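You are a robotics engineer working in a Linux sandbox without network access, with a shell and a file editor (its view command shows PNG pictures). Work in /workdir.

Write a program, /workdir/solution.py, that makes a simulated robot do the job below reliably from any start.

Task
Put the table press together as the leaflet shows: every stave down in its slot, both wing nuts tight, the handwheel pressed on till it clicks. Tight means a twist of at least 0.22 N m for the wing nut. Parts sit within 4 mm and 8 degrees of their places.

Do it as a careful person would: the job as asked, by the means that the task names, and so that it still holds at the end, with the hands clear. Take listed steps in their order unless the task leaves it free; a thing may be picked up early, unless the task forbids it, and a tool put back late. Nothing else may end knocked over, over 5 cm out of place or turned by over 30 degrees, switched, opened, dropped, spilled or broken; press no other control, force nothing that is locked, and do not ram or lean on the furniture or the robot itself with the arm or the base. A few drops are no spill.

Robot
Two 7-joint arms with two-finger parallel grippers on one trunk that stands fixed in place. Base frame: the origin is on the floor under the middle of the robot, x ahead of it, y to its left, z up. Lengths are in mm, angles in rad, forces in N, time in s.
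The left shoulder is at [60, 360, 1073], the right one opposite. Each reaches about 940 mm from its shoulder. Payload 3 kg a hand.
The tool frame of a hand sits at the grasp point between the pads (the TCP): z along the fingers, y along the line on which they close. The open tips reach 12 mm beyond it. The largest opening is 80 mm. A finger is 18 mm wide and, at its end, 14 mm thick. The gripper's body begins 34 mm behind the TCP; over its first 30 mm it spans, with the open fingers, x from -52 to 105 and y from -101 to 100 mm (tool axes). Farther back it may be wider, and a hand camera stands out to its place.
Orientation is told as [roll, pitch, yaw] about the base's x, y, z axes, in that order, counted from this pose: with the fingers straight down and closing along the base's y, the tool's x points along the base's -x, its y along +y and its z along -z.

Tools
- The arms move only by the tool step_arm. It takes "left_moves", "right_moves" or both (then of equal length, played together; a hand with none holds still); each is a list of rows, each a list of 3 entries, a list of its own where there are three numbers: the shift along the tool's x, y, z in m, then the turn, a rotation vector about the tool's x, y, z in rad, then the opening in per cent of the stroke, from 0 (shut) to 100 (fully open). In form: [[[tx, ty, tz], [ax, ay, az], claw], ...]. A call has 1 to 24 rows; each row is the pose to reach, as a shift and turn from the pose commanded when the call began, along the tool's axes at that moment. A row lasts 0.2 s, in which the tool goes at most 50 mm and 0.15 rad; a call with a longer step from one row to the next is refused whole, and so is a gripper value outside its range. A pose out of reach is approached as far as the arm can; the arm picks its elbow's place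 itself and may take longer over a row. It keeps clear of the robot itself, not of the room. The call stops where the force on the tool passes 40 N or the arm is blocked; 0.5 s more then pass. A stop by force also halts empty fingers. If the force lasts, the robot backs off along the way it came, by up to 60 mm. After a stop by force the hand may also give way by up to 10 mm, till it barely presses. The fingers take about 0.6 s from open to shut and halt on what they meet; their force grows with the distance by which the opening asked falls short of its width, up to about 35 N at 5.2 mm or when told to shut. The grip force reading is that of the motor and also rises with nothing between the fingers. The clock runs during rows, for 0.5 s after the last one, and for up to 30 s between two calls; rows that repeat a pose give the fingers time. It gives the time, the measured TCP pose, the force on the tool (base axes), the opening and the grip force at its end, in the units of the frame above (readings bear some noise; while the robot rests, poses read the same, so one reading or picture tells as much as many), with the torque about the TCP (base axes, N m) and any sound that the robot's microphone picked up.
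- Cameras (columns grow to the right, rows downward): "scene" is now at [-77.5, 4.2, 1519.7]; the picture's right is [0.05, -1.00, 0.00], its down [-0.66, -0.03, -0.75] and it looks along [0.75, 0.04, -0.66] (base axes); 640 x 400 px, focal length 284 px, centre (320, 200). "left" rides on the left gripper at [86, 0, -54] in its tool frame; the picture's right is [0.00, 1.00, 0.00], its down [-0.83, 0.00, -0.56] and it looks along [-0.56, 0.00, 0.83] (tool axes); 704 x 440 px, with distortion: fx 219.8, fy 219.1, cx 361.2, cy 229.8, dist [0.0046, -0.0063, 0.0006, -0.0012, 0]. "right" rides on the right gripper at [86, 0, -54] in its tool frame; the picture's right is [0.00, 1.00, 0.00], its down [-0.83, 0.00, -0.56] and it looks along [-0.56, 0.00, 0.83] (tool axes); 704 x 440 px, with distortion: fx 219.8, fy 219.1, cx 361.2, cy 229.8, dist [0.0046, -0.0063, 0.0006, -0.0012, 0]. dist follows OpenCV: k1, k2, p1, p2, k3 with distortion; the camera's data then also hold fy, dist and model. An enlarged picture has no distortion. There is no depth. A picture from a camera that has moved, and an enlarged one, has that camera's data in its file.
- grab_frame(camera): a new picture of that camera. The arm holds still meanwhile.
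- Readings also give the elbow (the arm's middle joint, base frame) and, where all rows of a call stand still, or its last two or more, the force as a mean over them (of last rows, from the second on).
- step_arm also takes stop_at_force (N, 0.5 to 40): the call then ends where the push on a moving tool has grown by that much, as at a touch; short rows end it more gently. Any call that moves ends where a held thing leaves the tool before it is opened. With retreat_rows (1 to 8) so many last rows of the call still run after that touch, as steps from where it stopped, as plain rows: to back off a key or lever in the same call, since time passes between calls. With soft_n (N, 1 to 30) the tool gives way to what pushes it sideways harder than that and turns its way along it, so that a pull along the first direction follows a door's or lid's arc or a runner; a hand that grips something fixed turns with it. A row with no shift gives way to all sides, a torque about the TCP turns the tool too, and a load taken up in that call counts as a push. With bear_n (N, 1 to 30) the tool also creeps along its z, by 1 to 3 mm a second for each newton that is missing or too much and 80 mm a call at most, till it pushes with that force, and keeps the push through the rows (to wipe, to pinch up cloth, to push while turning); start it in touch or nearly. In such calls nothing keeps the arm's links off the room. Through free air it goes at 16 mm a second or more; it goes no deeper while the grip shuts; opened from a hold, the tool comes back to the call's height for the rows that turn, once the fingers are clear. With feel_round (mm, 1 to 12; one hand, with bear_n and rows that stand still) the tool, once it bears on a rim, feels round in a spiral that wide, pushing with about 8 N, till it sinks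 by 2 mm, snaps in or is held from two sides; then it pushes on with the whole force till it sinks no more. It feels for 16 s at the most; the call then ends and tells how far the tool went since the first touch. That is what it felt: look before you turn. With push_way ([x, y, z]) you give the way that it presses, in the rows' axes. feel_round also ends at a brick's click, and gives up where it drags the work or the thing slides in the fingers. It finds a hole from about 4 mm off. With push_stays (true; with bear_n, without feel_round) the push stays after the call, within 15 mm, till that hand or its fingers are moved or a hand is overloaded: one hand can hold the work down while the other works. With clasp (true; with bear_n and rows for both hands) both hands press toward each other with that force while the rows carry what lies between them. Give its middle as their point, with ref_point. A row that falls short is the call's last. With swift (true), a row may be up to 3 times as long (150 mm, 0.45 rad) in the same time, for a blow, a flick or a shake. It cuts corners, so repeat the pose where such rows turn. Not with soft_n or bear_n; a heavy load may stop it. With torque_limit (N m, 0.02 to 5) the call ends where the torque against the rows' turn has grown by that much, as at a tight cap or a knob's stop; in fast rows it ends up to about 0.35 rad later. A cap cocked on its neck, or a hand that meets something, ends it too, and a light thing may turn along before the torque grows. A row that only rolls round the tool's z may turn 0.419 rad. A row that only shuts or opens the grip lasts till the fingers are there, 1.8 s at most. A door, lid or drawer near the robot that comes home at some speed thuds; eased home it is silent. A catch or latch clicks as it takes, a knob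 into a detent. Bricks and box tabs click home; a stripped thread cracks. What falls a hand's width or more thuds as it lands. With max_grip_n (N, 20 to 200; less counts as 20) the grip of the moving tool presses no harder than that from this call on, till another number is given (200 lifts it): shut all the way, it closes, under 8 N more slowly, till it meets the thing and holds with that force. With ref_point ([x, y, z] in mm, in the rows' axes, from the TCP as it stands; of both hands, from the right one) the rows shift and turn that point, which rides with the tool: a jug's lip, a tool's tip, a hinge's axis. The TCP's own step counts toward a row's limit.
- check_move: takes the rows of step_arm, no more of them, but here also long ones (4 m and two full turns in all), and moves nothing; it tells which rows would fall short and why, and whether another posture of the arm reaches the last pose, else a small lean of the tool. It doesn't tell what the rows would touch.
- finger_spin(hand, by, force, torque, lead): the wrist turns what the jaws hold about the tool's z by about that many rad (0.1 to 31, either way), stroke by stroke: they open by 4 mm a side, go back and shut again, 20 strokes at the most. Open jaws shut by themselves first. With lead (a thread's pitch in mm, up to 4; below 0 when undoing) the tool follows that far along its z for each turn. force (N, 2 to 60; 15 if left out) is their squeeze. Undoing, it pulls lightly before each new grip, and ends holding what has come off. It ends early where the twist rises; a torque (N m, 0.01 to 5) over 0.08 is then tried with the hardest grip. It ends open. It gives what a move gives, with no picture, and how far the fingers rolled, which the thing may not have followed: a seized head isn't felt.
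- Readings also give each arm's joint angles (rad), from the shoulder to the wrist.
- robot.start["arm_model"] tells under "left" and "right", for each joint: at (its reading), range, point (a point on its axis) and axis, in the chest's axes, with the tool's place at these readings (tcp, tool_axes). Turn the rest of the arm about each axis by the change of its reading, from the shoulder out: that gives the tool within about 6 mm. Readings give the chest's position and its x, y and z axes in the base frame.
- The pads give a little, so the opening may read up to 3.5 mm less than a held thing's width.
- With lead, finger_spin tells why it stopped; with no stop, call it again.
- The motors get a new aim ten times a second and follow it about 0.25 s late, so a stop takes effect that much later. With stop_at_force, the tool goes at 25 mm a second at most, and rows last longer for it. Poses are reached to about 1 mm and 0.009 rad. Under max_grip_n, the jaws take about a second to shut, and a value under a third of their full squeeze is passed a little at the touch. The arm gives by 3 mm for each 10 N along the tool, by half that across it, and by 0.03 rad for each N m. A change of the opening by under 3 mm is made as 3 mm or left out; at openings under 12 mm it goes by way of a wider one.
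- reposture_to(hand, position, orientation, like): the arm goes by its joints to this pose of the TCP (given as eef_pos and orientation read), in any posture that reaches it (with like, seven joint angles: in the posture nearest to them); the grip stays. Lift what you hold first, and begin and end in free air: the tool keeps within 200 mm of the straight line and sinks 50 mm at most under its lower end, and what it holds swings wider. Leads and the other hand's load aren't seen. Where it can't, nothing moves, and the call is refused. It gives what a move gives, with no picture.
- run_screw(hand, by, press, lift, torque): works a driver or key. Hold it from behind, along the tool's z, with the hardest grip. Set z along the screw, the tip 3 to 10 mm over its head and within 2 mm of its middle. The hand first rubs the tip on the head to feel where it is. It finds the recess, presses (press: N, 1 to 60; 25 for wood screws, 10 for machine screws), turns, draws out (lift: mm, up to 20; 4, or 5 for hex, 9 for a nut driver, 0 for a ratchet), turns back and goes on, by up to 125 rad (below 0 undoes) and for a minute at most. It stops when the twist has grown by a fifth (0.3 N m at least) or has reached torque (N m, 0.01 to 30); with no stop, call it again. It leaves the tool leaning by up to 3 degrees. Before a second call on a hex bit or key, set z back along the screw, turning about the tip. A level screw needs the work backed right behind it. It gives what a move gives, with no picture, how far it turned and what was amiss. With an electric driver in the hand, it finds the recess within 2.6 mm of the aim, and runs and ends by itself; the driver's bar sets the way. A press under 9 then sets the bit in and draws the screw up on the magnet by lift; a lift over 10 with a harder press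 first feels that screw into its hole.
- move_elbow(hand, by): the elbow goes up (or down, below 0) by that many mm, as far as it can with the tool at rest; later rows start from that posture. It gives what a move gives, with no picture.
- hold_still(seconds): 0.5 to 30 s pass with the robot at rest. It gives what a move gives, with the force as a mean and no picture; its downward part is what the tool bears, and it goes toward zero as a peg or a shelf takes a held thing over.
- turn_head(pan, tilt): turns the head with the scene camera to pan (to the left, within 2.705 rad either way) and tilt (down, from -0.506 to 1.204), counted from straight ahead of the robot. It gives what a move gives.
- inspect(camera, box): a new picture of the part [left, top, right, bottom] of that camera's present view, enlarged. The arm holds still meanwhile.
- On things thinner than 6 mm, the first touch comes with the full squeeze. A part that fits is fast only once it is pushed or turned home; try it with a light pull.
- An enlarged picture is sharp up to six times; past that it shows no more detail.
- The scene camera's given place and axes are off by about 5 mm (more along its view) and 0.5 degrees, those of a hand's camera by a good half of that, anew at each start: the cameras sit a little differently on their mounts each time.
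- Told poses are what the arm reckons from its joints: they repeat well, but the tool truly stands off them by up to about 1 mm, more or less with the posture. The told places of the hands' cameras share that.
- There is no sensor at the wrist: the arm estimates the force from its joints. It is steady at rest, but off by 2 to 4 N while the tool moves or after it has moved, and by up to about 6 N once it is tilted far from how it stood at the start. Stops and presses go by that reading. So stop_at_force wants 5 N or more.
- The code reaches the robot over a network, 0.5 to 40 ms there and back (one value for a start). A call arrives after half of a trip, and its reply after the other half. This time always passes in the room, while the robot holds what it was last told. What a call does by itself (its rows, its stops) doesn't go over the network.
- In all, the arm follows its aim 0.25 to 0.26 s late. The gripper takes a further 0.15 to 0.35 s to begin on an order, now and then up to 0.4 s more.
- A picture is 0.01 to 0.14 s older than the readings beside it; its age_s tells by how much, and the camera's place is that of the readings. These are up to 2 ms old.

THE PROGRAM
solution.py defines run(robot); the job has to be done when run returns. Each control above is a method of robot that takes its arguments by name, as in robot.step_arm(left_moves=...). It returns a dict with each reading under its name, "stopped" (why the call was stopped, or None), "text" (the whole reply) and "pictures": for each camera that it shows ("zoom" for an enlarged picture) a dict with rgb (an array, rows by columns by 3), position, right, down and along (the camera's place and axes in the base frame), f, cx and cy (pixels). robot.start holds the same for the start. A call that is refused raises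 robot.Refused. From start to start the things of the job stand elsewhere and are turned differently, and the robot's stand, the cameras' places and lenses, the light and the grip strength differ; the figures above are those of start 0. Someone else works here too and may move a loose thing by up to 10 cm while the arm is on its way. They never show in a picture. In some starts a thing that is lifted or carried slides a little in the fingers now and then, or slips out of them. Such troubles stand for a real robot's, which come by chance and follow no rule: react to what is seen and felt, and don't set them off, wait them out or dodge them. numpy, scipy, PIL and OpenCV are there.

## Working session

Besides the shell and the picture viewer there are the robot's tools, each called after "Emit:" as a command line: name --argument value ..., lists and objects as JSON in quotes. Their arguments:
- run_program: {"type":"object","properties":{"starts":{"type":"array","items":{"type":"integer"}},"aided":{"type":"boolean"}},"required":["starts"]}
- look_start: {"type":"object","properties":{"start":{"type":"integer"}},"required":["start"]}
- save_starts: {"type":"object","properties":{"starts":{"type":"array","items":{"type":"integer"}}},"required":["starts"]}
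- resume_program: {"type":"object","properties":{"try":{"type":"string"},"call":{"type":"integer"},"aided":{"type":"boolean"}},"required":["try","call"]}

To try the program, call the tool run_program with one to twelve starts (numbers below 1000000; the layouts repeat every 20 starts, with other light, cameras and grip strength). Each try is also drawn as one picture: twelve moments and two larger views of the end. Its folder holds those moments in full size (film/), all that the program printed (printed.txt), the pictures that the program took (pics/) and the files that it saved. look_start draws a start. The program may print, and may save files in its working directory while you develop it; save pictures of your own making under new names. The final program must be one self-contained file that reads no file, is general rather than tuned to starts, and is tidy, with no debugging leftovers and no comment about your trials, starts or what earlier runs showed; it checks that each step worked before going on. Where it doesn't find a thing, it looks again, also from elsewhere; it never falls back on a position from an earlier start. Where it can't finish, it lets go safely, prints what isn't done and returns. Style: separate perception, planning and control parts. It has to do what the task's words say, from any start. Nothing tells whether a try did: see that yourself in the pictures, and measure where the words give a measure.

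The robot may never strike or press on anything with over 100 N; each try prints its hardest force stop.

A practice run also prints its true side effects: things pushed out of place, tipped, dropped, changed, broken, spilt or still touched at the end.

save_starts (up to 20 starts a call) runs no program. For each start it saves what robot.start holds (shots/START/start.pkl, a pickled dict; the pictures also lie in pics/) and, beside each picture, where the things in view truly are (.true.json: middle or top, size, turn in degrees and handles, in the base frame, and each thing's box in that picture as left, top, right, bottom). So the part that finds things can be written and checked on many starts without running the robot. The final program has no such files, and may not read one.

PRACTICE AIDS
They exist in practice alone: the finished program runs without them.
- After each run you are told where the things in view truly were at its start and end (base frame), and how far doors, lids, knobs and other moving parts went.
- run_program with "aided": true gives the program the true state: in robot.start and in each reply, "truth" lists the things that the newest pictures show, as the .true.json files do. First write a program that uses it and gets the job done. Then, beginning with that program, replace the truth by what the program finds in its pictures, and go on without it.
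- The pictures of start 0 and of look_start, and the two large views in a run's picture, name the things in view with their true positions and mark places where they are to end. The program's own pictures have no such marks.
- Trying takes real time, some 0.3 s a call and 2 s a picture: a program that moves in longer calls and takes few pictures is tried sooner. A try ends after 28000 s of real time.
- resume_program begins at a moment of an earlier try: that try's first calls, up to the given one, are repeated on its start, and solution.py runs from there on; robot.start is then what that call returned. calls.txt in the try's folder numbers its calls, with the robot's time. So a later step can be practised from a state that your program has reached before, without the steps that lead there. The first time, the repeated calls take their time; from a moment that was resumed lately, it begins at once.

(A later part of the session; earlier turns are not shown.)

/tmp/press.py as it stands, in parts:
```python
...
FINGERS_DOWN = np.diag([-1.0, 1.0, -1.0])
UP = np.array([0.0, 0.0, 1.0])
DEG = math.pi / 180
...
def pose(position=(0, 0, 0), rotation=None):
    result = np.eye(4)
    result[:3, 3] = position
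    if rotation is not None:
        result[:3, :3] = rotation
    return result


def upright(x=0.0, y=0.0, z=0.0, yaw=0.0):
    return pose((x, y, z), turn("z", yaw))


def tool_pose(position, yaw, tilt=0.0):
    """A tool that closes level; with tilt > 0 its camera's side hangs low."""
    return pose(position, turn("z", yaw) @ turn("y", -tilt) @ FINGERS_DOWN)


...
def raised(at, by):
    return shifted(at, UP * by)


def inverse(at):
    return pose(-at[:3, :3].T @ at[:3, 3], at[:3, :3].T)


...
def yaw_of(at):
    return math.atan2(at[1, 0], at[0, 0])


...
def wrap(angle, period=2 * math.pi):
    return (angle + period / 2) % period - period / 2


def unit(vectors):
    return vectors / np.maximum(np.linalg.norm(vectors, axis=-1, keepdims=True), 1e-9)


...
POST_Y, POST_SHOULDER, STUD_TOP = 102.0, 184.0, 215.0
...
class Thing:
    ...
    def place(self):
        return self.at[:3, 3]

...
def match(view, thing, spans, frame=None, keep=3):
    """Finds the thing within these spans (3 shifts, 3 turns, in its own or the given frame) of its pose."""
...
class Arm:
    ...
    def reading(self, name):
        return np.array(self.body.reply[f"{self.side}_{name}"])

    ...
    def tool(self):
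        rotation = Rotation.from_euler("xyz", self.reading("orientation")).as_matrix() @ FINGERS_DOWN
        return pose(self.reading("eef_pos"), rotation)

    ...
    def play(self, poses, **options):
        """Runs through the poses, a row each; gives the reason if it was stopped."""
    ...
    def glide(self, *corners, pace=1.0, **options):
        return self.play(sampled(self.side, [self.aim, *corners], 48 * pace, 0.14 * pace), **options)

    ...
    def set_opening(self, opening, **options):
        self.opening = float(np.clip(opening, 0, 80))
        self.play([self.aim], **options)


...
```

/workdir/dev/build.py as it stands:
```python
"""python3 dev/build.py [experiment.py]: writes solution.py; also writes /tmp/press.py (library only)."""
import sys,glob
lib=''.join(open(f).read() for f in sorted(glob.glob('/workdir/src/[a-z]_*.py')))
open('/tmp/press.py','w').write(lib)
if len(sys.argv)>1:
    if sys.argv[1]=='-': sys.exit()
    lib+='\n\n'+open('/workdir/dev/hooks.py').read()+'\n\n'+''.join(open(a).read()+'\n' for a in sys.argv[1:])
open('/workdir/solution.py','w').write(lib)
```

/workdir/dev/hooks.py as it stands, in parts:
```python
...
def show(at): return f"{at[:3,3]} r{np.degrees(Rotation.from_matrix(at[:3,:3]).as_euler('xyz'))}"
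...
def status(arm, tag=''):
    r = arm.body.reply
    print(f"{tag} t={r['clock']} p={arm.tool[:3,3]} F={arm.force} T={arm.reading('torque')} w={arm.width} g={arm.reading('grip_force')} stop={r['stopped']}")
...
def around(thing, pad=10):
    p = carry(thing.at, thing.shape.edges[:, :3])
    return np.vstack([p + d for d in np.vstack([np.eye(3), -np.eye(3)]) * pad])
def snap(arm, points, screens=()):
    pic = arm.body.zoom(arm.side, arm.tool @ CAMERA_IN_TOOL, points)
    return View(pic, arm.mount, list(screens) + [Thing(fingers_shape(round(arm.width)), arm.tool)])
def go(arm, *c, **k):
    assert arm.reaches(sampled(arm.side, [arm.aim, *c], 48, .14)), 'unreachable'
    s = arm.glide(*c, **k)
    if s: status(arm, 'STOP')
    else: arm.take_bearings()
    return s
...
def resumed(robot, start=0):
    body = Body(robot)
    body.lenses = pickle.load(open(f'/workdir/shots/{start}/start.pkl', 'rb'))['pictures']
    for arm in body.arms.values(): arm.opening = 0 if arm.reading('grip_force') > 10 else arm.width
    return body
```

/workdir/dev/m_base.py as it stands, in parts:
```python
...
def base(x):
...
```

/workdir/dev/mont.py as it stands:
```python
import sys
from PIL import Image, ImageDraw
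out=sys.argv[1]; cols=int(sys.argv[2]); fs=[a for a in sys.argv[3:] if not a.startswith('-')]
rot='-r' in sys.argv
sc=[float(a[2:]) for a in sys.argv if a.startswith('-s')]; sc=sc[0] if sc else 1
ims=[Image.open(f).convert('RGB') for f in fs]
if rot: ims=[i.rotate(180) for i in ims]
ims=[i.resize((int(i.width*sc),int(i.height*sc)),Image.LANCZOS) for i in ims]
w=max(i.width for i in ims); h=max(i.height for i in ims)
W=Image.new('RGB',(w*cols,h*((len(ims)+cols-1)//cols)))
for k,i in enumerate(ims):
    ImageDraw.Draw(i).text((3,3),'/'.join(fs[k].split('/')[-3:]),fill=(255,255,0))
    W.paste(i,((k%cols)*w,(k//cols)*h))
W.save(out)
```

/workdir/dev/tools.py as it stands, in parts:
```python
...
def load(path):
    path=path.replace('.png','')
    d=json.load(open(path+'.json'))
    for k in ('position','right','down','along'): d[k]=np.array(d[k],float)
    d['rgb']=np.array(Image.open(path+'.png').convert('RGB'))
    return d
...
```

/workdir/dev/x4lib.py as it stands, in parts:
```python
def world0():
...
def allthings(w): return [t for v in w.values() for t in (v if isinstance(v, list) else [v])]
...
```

View /tmp/a.png

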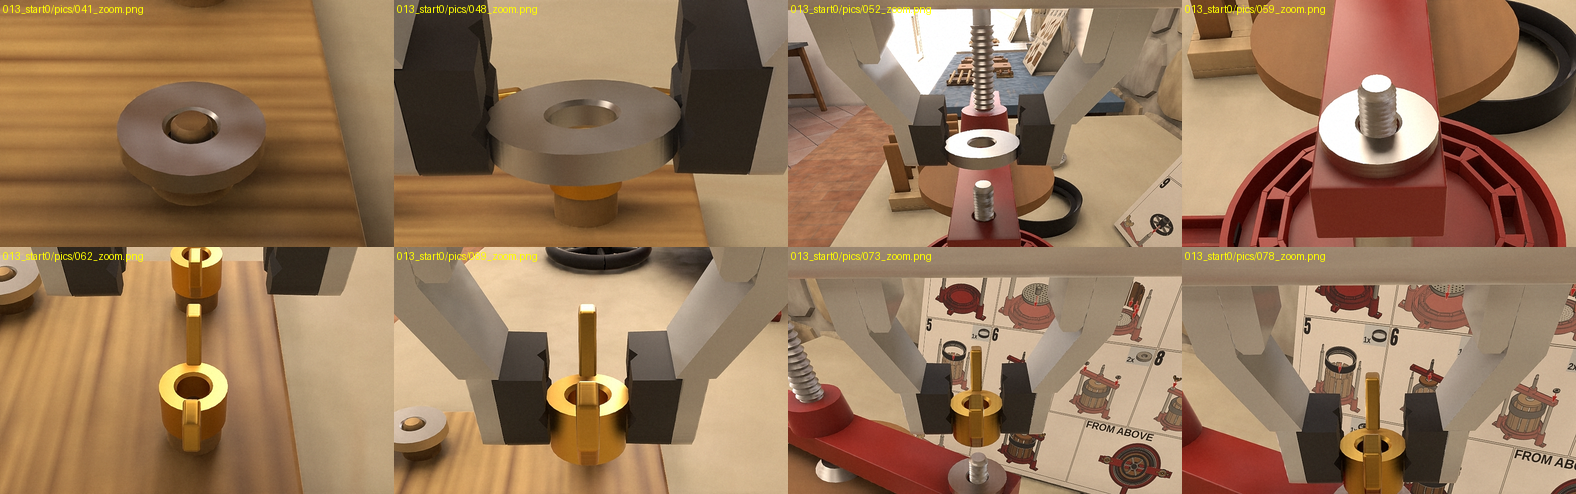

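```bash
cd /workdir; cat > dev/x6lib.py <<'EOF'
def find_nut(arm, things, nut, stud, tag):
    v = snap(arm, around(nut, 15), things); m = match(v, nut, (1.5, 1.5, 6, .03, .03, 1.6))
    print(tag, show(inverse(stud) @ m.at), m.support, m.count); nut.at = m.at
def orbit(stud, R, angle, z, rho=12):
    """closed fingers beside the hub; angle = world direction from the stud"""
    d = np.array([math.cos(angle), math.sin(angle), 0])
    x, y = unit(R[:, 0] * (1, 1, 0)), R[:, 1]
    u, v = abs(d @ x), abs(d @ y)
    rs = np.linspace(10, 40, 301)
    gap = np.hypot(np.maximum(rs * u - 9, 0), np.maximum(rs * v - 14, 0))
    r = rs[np.argmax(gap >= rho)]
    return pose(stud[:3, 3] + r * d + UP * z - 12 * R[:, 2], R)
EOF
cat > dev/x6.py <<'EOF'
def run(robot):
    body = resumed(robot); L, R = body.arms['left'], body.arms['right']
    w = world0(); things = allthings(w); base = w['base']
    L.mount, R.mount, BL, base.at, grip, w['head'].at = pickle.load(open('/workdir/runs/013_start0/state.pkl', 'rb'))
    arm = R; nut = w['nuts'][1]; nut.at = arm.tool @ grip; stud = base.at @ upright(0, -POST_Y, 204)
    w['washers'][1].at = raised(stud, -4)
    arm.set_opening(30); arm.glide(raised(arm.aim, 35), pace=.3)
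    rot = tool_pose((0,0,0), 50*DEG, 10*DEG)[:3,:3]
    look = pose(stud[:3,3] + UP * 62, rot); arm.opening = 0; go(arm, look)
    find_nut(arm, things, nut, stud, 'nut')
    for turns in (1, 2, 2, 2, 2):
        a0 = yaw_of(nut.at) + math.pi / 2; z = nut.place[2] - stud[2, 3] + 9 - turns * .6
        start = orbit(stud, rot, a0, z)
        go(arm, raised(start, 25)); arm.glide(start, pace=.1, stop_at_force=10)
        s = arm.play([orbit(stud, rot, a0 - k * math.pi / 12, z) for k in range(1, 24 * turns + 1)], stop_at_force=10); status(arm, 'cranked')
        arm.glide(raised(arm.aim, 25), pace=.4); go(arm, look); find_nut(arm, things, nut, stud, 'nut')
        if s: break
    pickle.dump((L.mount, R.mount, BL, base.at, nut.at, w['head'].at), open('state.pkl', 'wb'))
EOF
python3 dev/build.py dev/x4lib.py dev/x6lib.py dev/x6.py
```

```text
(no output)
```

Emit:
resume_program --try "013_start0" --call 63

```text
start 0: the program ran to its end; ended at 157 s after 40 calls; force stops 0; side effects: none; picture: runs/014_start0/film.png
truly, at the start (base frame, mm): strainer plate middle [911.0, 445.0, 754.0], turned 148.0 degrees; hoop middle [866.0, 246.0, 755.0], turned 92.0 degrees; press head middle [886.0, -135.0, 797.0], turned -103.0 degrees; stave middle [628.0, 414.0, 798.0], turned -85.0 degrees; stave middle [632.0, 368.0, 798.0], turned -85.0 degrees; stave middle [637.0, 322.0, 798.0], turned -85.0 degrees; stave middle [641.0, 276.0, 798.0], turned -85.0 degrees; stave middle [674.0, 418.0, 798.0], turned -85.0 degrees; stave middle [678.0, 372.0, 798.0], turned -85.0 degrees; stave middle [682.0, 326.0, 798.0], turned -85.0 degrees; stave middle [687.0, 281.0, 798.0], turned -85.0 degrees; stave middle [719.0, 422.0, 798.0], turned -85.0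 degrees; stave middle [724.0, 377.0, 798.0], turned -85.0 degrees; stave middle [728.0, 331.0, 798.0], turned -85.0 degrees; stave middle [733.0, 285.0, 798.0], turned -85.0 degrees; washer middle [644.0, -273.0, 762.0], turned -77.0 degrees
truly, at the end (base frame, mm): strainer plate middle [911.0, 445.0, 754.0], turned 148.0 degrees; hoop middle [866.0, 246.0, 755.0], turned 92.0 degrees; press head middle [790.0, 51.0, 955.0], turned -90.0 degrees; stave middle [628.0, 414.0, 798.0], turned -85.0 degrees; stave middle [632.0, 368.0, 798.0], turned -85.0 degrees; stave middle [637.0, 322.0, 798.0], turned -85.0 degrees; stave middle [641.0, 276.0, 798.0], turned -85.0 degrees; stave middle [674.0, 418.0, 798.0], turned -85.0 degrees; stave middle [678.0, 372.0, 798.0], turned -85.0 degrees; stave middle [682.0, 326.0, 798.0], turned -85.0 degrees; stave middle [687.0, 281.0, 798.0], turned -85.0 degrees; stave middle [719.0, 422.0, 798.0], turned -85.0 degrees; stave middle [724.0, 377.0, 798.0], turned -85.0 degrees; stave middle [728.0, 331.0, 798.0], turned -85.0 degrees; stave middle [733.0, 285.0, 798.0], turned -85.0 degrees; washer middle [644.0, -273.0, 762.0], turned -77.0 degrees
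nut [ 0.1  -0.74  7.16] r[ 0.11  0.45 29.91] 0.8857248830174043 88
cranked t=97.7 p=[774.2 -28.6 972.3] F=[-0.8 -0.3  0.9] T=[-0.05 -0.01  0.04] w=0.0 g=26.8 stop=None
nut [-0.07 -0.47  6.08] r[ 0.11  0.49 80.82] 0.860078197500297 89
cranked t=117.1 p=[759.6 -48.4 971.6] F=[-2.  -0.8  2.9] T=[-0.14 -0.13  0.01] w=0.0 g=26.7 stop=None
nut [-0.12 -0.65  3.92] r[  0.36  -0.11 150.93] 0.8748138873291953 104
cranked t=136.6 p=[778.2 -72.6 968.8] F=[ 0.1 -2.7  1.4] T=[ 0.12 -0.27 -0.03] w=0.0 g=26.6 stop=None
nut [-0.39 -0.38  1.62] r[   0.23   -0.35 -178.09] 0.8673970505400416 98
cranked t=154.8 p=[792.9 -30.5 967.6] F=[-2.2 -0.4 -0.1] T=[-0.01 -0.26  0.09] w=0.0 g=26.8 stop=stopped in row 15 (right hand): the force on the tool changed by as much as was asked; the commanded pose now lies on the row's line, as far along as the tool got
nut [ 0.05 -1.05  0.27] r[  -0.21   -0.12 -150.35] 0.8656135922455894 90
```

```bash
cd /workdir; D=$(ls -d runs/*|tail -1); tail -2 $D/calls.txt; python3 dev/mont.py /tmp/a.png 4 -r -s0.56 $(ls $D/pics/*zoom.png | tail -n 6)
```

```text
102 156.5 s step_arm
103 156.5 s inspect
```

View /tmp/a.png

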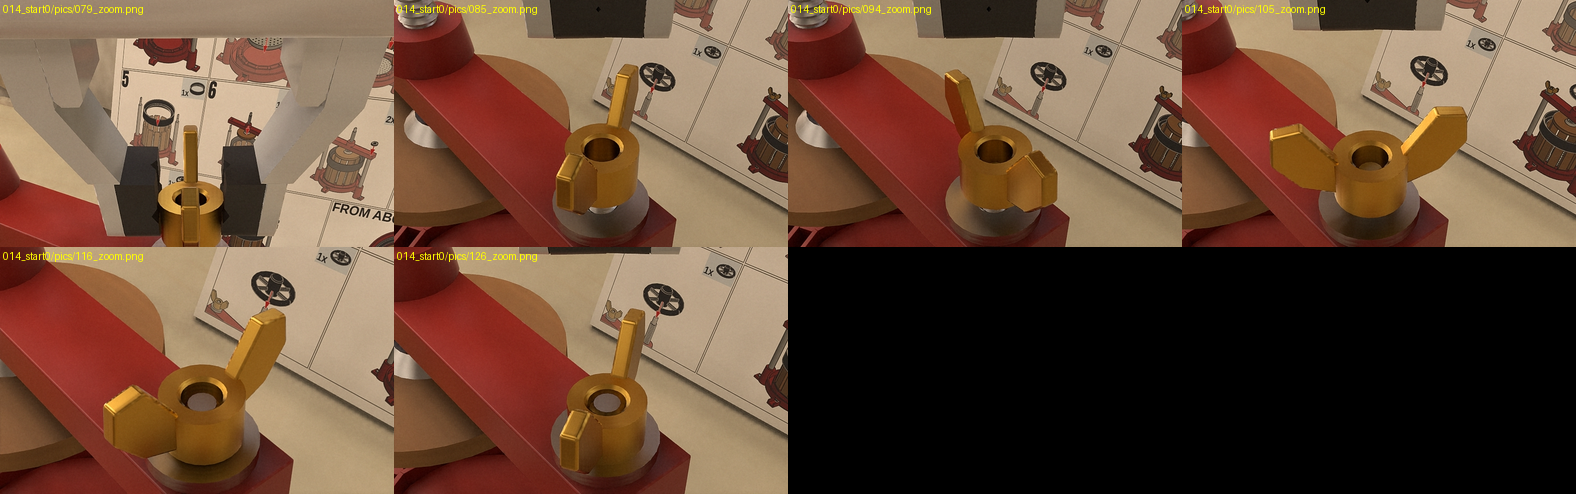

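```bash
cd /workdir; cat > dev/x7.py <<'EOF'
def run(robot):
    body = resumed(robot); L, R = body.arms['left'], body.arms['right']
    w = world0(); things = allthings(w); base = w['base']; nut = w['nuts'][1]
    L.mount, R.mount, BL, base.at, nut.at, w['head'].at = pickle.load(open('/workdir/runs/014_start0/state.pkl', 'rb'))
    arm = R; stud = base.at @ upright(0, -POST_Y, 204); w['washers'][1].at = raised(stud, -4)
    look = arm.aim; yaw = wrap(yaw_of(nut.at), math.pi) + math.pi / 2
    G = tool_pose(nut.place + UP * 22, yaw); arm.opening = 60
    go(arm, raised(G, 35)); arm.glide(G, pace=.1, stop_at_force=10); arm.set_opening(0); arm.play([G]*3); status(arm, 'grip')
    for k in range(1, 26):
        arm.play([tool_pose(G[:3,3], yaw - (k - f) * 4 * DEG) for f in (.5, 0, 0, 0)])
        print(k*4, round((yaw - yaw_of(arm.tool @ FD)) / DEG, 1), arm.reading('torque'), arm.force, arm.width, body.reply['stopped'], [l for l in body.reply['text'].split('\n') if 'sound' in l or 'hear' in l])
        if k in (12, 25): find_nut(arm, things, nut, stud, 'nut')
FD = pose((0,0,0), FINGERS_DOWN)
EOF
python3 dev/build.py dev/x4lib.py dev/x6lib.py dev/x7.py
```

```text
(no output)
```

Emit:
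resume_program --try "014_start0" --call 103

```text
start 0: the program ran to its end; ended at 199 s after 32 calls; force stops 0; side effects: torchietto nut is still touched; picture: runs/015_start0/film.png
truly, at the start (base frame, mm): strainer plate middle [911.0, 445.0, 754.0], turned 148.0 degrees; hoop middle [866.0, 246.0, 755.0], turned 92.0 degrees; press head middle [886.0, -135.0, 797.0], turned -103.0 degrees; stave middle [628.0, 414.0, 798.0], turned -85.0 degrees; stave middle [632.0, 368.0, 798.0], turned -85.0 degrees; stave middle [637.0, 322.0, 798.0], turned -85.0 degrees; stave middle [641.0, 276.0, 798.0], turned -85.0 degrees; stave middle [674.0, 418.0, 798.0], turned -85.0 degrees; stave middle [678.0, 372.0, 798.0], turned -85.0 degrees; stave middle [682.0, 326.0, 798.0], turned -85.0 degrees; stave middle [687.0, 281.0, 798.0], turned -85.0 degrees; stave middle [719.0, 422.0, 798.0], turned -85.0 degrees; stave middle [724.0, 377.0, 798.0], turned -85.0 degrees; stave middle [728.0, 331.0, 798.0], turned -85.0 degrees; stave middle [733.0, 285.0, 798.0], turned -85.0 degrees; washer middle [644.0, -273.0, 762.0], turned -77.0 degrees
truly, at the end (base frame, mm): strainer plate middle [911.0, 445.0, 754.0], turned 148.0 degrees; hoop middle [866.0, 246.0, 755.0], turned 92.0 degrees; press head middle [790.0, 51.0, 955.0], turned -90.0 degrees; stave middle [628.0, 414.0, 798.0], turned -85.0 degrees; stave middle [632.0, 368.0, 798.0], turned -85.0 degrees; stave middle [637.0, 322.0, 798.0], turned -85.0 degrees; stave middle [641.0, 276.0, 798.0], turned -85.0 degrees; stave middle [674.0, 418.0, 798.0], turned -85.0 degrees; stave middle [678.0, 372.0, 798.0], turned -85.0 degrees; stave middle [682.0, 326.0, 798.0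], turned -85.0 degrees; stave middle [687.0, 281.0, 798.0], turned -85.0 degrees; stave middle [719.0, 422.0, 798.0], turned -85.0 degrees; stave middle [724.0, 377.0, 798.0], turned -85.0 degrees; stave middle [728.0, 331.0, 798.0], turned -85.0 degrees; stave middle [733.0, 285.0, 798.0], turned -85.0 degrees; washer middle [644.0, -273.0, 762.0], turned -77.0 degrees
grip t=164.3 p=[790.2 -52.3 967.9] F=[4.2 2.8 2.5] T=[-0.18 -0.16  0.03] w=44.5 g=34.7 stop=None
4 3.6 [-0.17 -0.02  0.16] [4.9 2.7 2.1] 44.5 None []
8 7.6 [-0.02 -0.01  0.07] [4.9 1.1 2. ] 44.5 None []
12 11.5 [0.03 0.06 0.18] [4.5 1.2 0.4] 44.5 None []
16 15.5 [ 0.03 -0.09  0.18] [-1.4 -0.1  1.3] 44.5 None []
20 19.3 [-0.07 -0.16  0.3 ] [-1.2  0.7  1.9] 44.5 None []
24 23.4 [-0.09  0.13  0.22] [-2.6 -1.2  2.7] 44.5 None []
28 27.6 [-0.15  0.07  0.42] [-3.4 -1.2  3.2] 44.5 None []
32 31.5 [0.   0.22 0.32] [-0.1 -0.3  1.7] 44.3 None []
36 35.5 [ 0.08 -0.23  0.29] [-2.4 -1.6  4.4] 44.2 None []
40 39.8 [-0.09 -0.38  0.18] [0.1 0.8 1.6] 43.8 None []
44 44.1 [0.   0.05 0.04] [-1.1 -0.7  2. ] 43.2 None []
48 48.4 [ 0.08 -0.03 -0.16] [-3.6 -2.5  3.5] 42.2 None []
nut [-0.1  -0.54 -0.25] r[  -0.01    0.24 -176.01] 0.8935031354001942 96
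52 52.1 [-0.04 -0.1  -0.04] [-2.2 -0.2  2. ] 31.8 stopped in row 4 (right hand): the held thing left the tool; the commanded pose is now the measured one []
56 55.6 [-0.07 -0.05  0.1 ] [-1.5  0.3  1.7] 15.7 None []
60 59.9 [-0.1  -0.21 -0.02] [-2.2  0.4  1.3] 15.7 None []
64 63.9 [-0.09 -0.05 -0.03] [-0.2  0.5  3.6] 2.8 None []
68 68.2 [-0.1  -0.02  0.06] [3.1 0.8 4.1] 2.8 None []
72 72.1 [-0.01 -0.19  0.08] [1.9 0.4 3.4] 2.8 None []
76 76.0 [-0.16 -0.16  0.07] [1.5 1.1 3.7] 2.8 None []
80 80.0 [ 0.02 -0.16  0.  ] [2.7 0.2 3.7] 2.8 None []
84 84.2 [0.05 0.03 0.03] [-0.4  0.7  2.5] 0.0 stopped in row 3 (right hand): the held thing left the tool; the commanded pose is now the measured one []
88 87.8 [ 0.08 -0.13  0.05] [2.1 2.5 5.5] 0.0 None []
92 91.7 [ 0.08 -0.12  0.01] [1.3 1.3 5.3] 0.0 None []
96 95.7 [ 0.24 -0.12  0.16] [1.4 0.3 5.4] 0.0 None []
100 99.9 [ 0.01 -0.19  0.08] [-2.3 -0.4  5.4] 0.0 None []
nut [-0.33 -0.26 -0.25] r[   0.06    0.55 -150.25] 0.9510906648554959 37
```

```bash
cd /workdir; cat > dev/x7.py <<'EOF'
def run(robot):
    body = resumed(robot); L, R = body.arms['left'], body.arms['right']
    w = world0(); things = allthings(w); base = w['base']; nut = w['nuts'][1]
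    L.mount, R.mount, BL, base.at, nut.at, w['head'].at = pickle.load(open('/workdir/runs/014_start0/state.pkl', 'rb'))
    arm = R; stud = base.at @ upright(0, -POST_Y, 204); w['washers'][1].at = raised(stud, -4); arm.opening = 0
    rot = arm.aim[:3, :3]; a0 = yaw_of(nut.at) + 60 * DEG; rho = 15
    start = orbit(stud, rot, a0, 8, rho)
    go(arm, raised(start, 25)); arm.glide(start, pace=.1, stop_at_force=10); status(arm)
    for k in range(1, 30):
        arm.play([orbit(stud, rot, a0 - (k - f) * 7 * DEG, 8, rho) for f in (.67, .33, 0, 0, 0)])
        F = arm.force; r = arm.tool[:3, 3] - stud[:3, 3]; tau = arm.reading('torque')[2] + np.cross(r, F)[2] / 1000
        v = snap(arm, around(nut, 15), things); m = match(v, nut, (1, 1, 1, .02, .02, .25)); nut.at = m.at
        n = nut.at[:3, 1]
        print(k*7, f'nut {yaw_of(nut.at)/DEG:.0f} ({m.support:.2f}) tau {tau:.2f} Fn {F@n:.1f}', F, (arm.tool - arm.aim)[:2, 3], body.reply['stopped'], [l for l in body.reply['text'].split('\n') if 'sound' in l or 'hear' in l or 'micro' in l])
        if body.reply['stopped']: break
EOF
python3 dev/build.py dev/x4lib.py dev/x6lib.py dev/x7.py
```

```text
(no output)
```

Emit:
resume_program --try "014_start0" --call 103

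```text
start 0: the program ran to its end; ended at 209 s after 61 calls; force stops 2, the hardest at 50 N; side effects: torchietto nut is still touched; picture: runs/016_start0/film.png
truly, at the start (base frame, mm): strainer plate middle [911.0, 445.0, 754.0], turned 148.0 degrees; hoop middle [866.0, 246.0, 755.0], turned 92.0 degrees; press head middle [886.0, -135.0, 797.0], turned -103.0 degrees; stave middle [628.0, 414.0, 798.0], turned -85.0 degrees; stave middle [632.0, 368.0, 798.0], turned -85.0 degrees; stave middle [637.0, 322.0, 798.0], turned -85.0 degrees; stave middle [641.0, 276.0, 798.0], turned -85.0 degrees; stave middle [674.0, 418.0, 798.0], turned -85.0 degrees; stave middle [678.0, 372.0, 798.0], turned -85.0 degrees; stave middle [682.0, 326.0, 798.0], turned -85.0 degrees; stave middle [687.0, 281.0, 798.0], turned -85.0 degrees; stave middle [719.0, 422.0, 798.0], turned -85.0 degrees; stave middle [724.0, 377.0, 798.0], turned -85.0 degrees; stave middle [728.0, 331.0, 798.0], turned -85.0 degrees; stave middle [733.0, 285.0, 798.0], turned -85.0 degrees; washer middle [644.0, -273.0, 762.0], turned -77.0 degrees
truly, at the end (base frame, mm): strainer plate middle [911.0, 445.0, 754.0], turned 148.0 degrees; hoop middle [866.0, 246.0, 755.0], turned 92.0 degrees; press head middle [790.0, 51.0, 955.0], turned -90.0 degrees; stave middle [628.0, 414.0, 798.0], turned -85.0 degrees; stave middle [632.0, 368.0, 798.0], turned -85.0 degrees; stave middle [637.0, 322.0, 798.0], turned -85.0 degrees; stave middle [641.0, 276.0, 798.0], turned -85.0 degrees; stave middle [674.0, 418.0, 798.0], turned -85.0 degrees; stave middle [678.0, 372.0, 798.0], turned -85.0 degrees; stave middle [682.0, 326.0, 798.0], turned -85.0 degrees;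 stave middle [687.0, 281.0, 798.0], turned -85.0 degrees; stave middle [719.0, 422.0, 798.0], turned -85.0 degrees; stave middle [724.0, 377.0, 798.0], turned -85.0 degrees; stave middle [728.0, 331.0, 798.0], turned -85.0 degrees; stave middle [733.0, 285.0, 798.0], turned -85.0 degrees; washer middle [644.0, -273.0, 762.0], turned -77.0 degrees
 t=159.2 p=[787.8 -82.8 964.2] F=[-1.7  0.8  1.7] T=[-0.06 -0.13  0.09] w=0.0 g=27.6 stop=None
7 nut -150 (0.92) tau -0.02 Fn -0.9 [-1.1  0.4  1.6] [0.4  0.69] None []
14 nut -150 (0.88) tau -0.03 Fn -1.0 [-1.5  0.3  2.4] [0.18 0.4 ] None []
21 nut -150 (0.84) tau 0.02 Fn 1.8 [ 1.4 -1.3  1.9] [ 1.39 -0.5 ] None []
28 nut -151 (0.95) tau 0.07 Fn 5.1 [ 6.2 -2.4  1.3] [ 3.23 -2.01] None []
35 nut -155 (1.00) tau 0.06 Fn 6.5 [ 8.3 -3.3  1.6] [ 4.1  -3.29] None []
42 nut -159 (0.89) tau 0.13 Fn 8.4 [ 9.7 -5.3  2. ] [ 4.59 -4.34] None []
49 nut -159 (0.22) tau 0.17 Fn 10.2 [11.5 -6.5  1.8] [ 5.5  -5.51] None []
56 nut -159 (0.00) tau 0.23 Fn 11.3 [10.2 -8.2  1.3] [ 5.47 -6.69] None []
63 nut -159 (0.00) tau 0.15 Fn 7.9 [ 0.4 -8.3  0.6] [ 1.89 -4.53] None []
70 nut -159 (0.00) tau 0.16 Fn 8.6 [ 0.9 -8.9  0.1] [ 1.85 -5.58] None []
77 nut -158 (1.00) tau 0.15 Fn 3.4 [-4.1 -5.3 -0.6] [-0.14 -2.96] None []
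84 nut -158 (1.00) tau 0.16 Fn 7.8 [-1.5 -9.   0.5] [ 1.13 -5.29] None []
91 nut -158 (0.95) tau 0.19 Fn 11.6 [ -2.7 -13.6  -0.6] [ 1.78 -7.26] None []
98 nut -158 (1.00) tau 0.28 Fn 14.5 [ -4.9 -17.7   0.7] [ 1.96 -9.02] None []
105 nut -157 (0.96) tau 0.35 Fn 16.4 [ -8.6 -21.4   1.2] [  1.28 -10.73] None []
112 nut -157 (0.90) tau 0.40 Fn 17.5 [-13.8 -24.9   1.9] [  0.12 -12.02] None []
119 nut -157 (0.76) tau 0.55 Fn 17.1 [-20.6 -27.5   3.2] [ -1.48 -12.54] None []
126 nut -157 (0.82) tau 0.54 Fn 17.8 [-25.5 -30.2   4.1] [ -2.84 -13.18] None []
133 nut -155 (0.83) tau 0.19 Fn 1.6 [-19.7 -11.1   4. ] [0. 0.] None []
140 nut -171 (0.89) tau -0.16 Fn -7.0 [-2.   6.8  3.9] [0. 0.] None []
147 nut -170 (0.90) tau 0.04 Fn -0.9 [-2.7  0.5  0.7] [ 2.14 -6.64] None []
154 nut -170 (0.91) tau 0.04 Fn -1.0 [-2.9  0.5  0.4] [ 1.89 -6.77] None []
161 nut -171 (0.87) tau 0.03 Fn -1.1 [-2.7  0.7 -0.6] [ 1.68 -6.19] None []
168 nut -172 (0.65) tau 0.10 Fn -2.9 [-3.1  2.9 -0.5] [ 1.91 -6.12] None []
175 nut 173 (0.65) tau 0.06 Fn -0.8 [-2.4  1.4 -0.5] [ 1.95 -6.47] None []
182 nut 173 (0.00) tau -0.05 Fn -0.4 [-2.4  1.5 -0.1] [ 1.43 -6.45] None []
189 nut 171 (0.00) tau 0.00 Fn -0.1 [-2.2  1.9 -0.1] [ 2.09 -6.81] None []
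196 nut 165 (0.00) tau 0.03 Fn -0.0 [-6.   4.2  0.7] [ 0.73 -4.93] None []
203 nut 143 (0.00) tau 0.12 Fn -0.0 [-8.   6.   0.6] [-0.82 -3.34] None []
```

```bash
cd /workdir; D=$(ls -d runs/*|tail -1); python3 dev/mont.py /tmp/a.png 5 -r -s0.45 $(ls $D/pics/*zoom.png | tail -n 29 | sed -n '1p;4p;6p;8p;9p;11p;14p;16p;18p;19p;20p;21p;24p;27p;29p')
```

```text
(no output)
```

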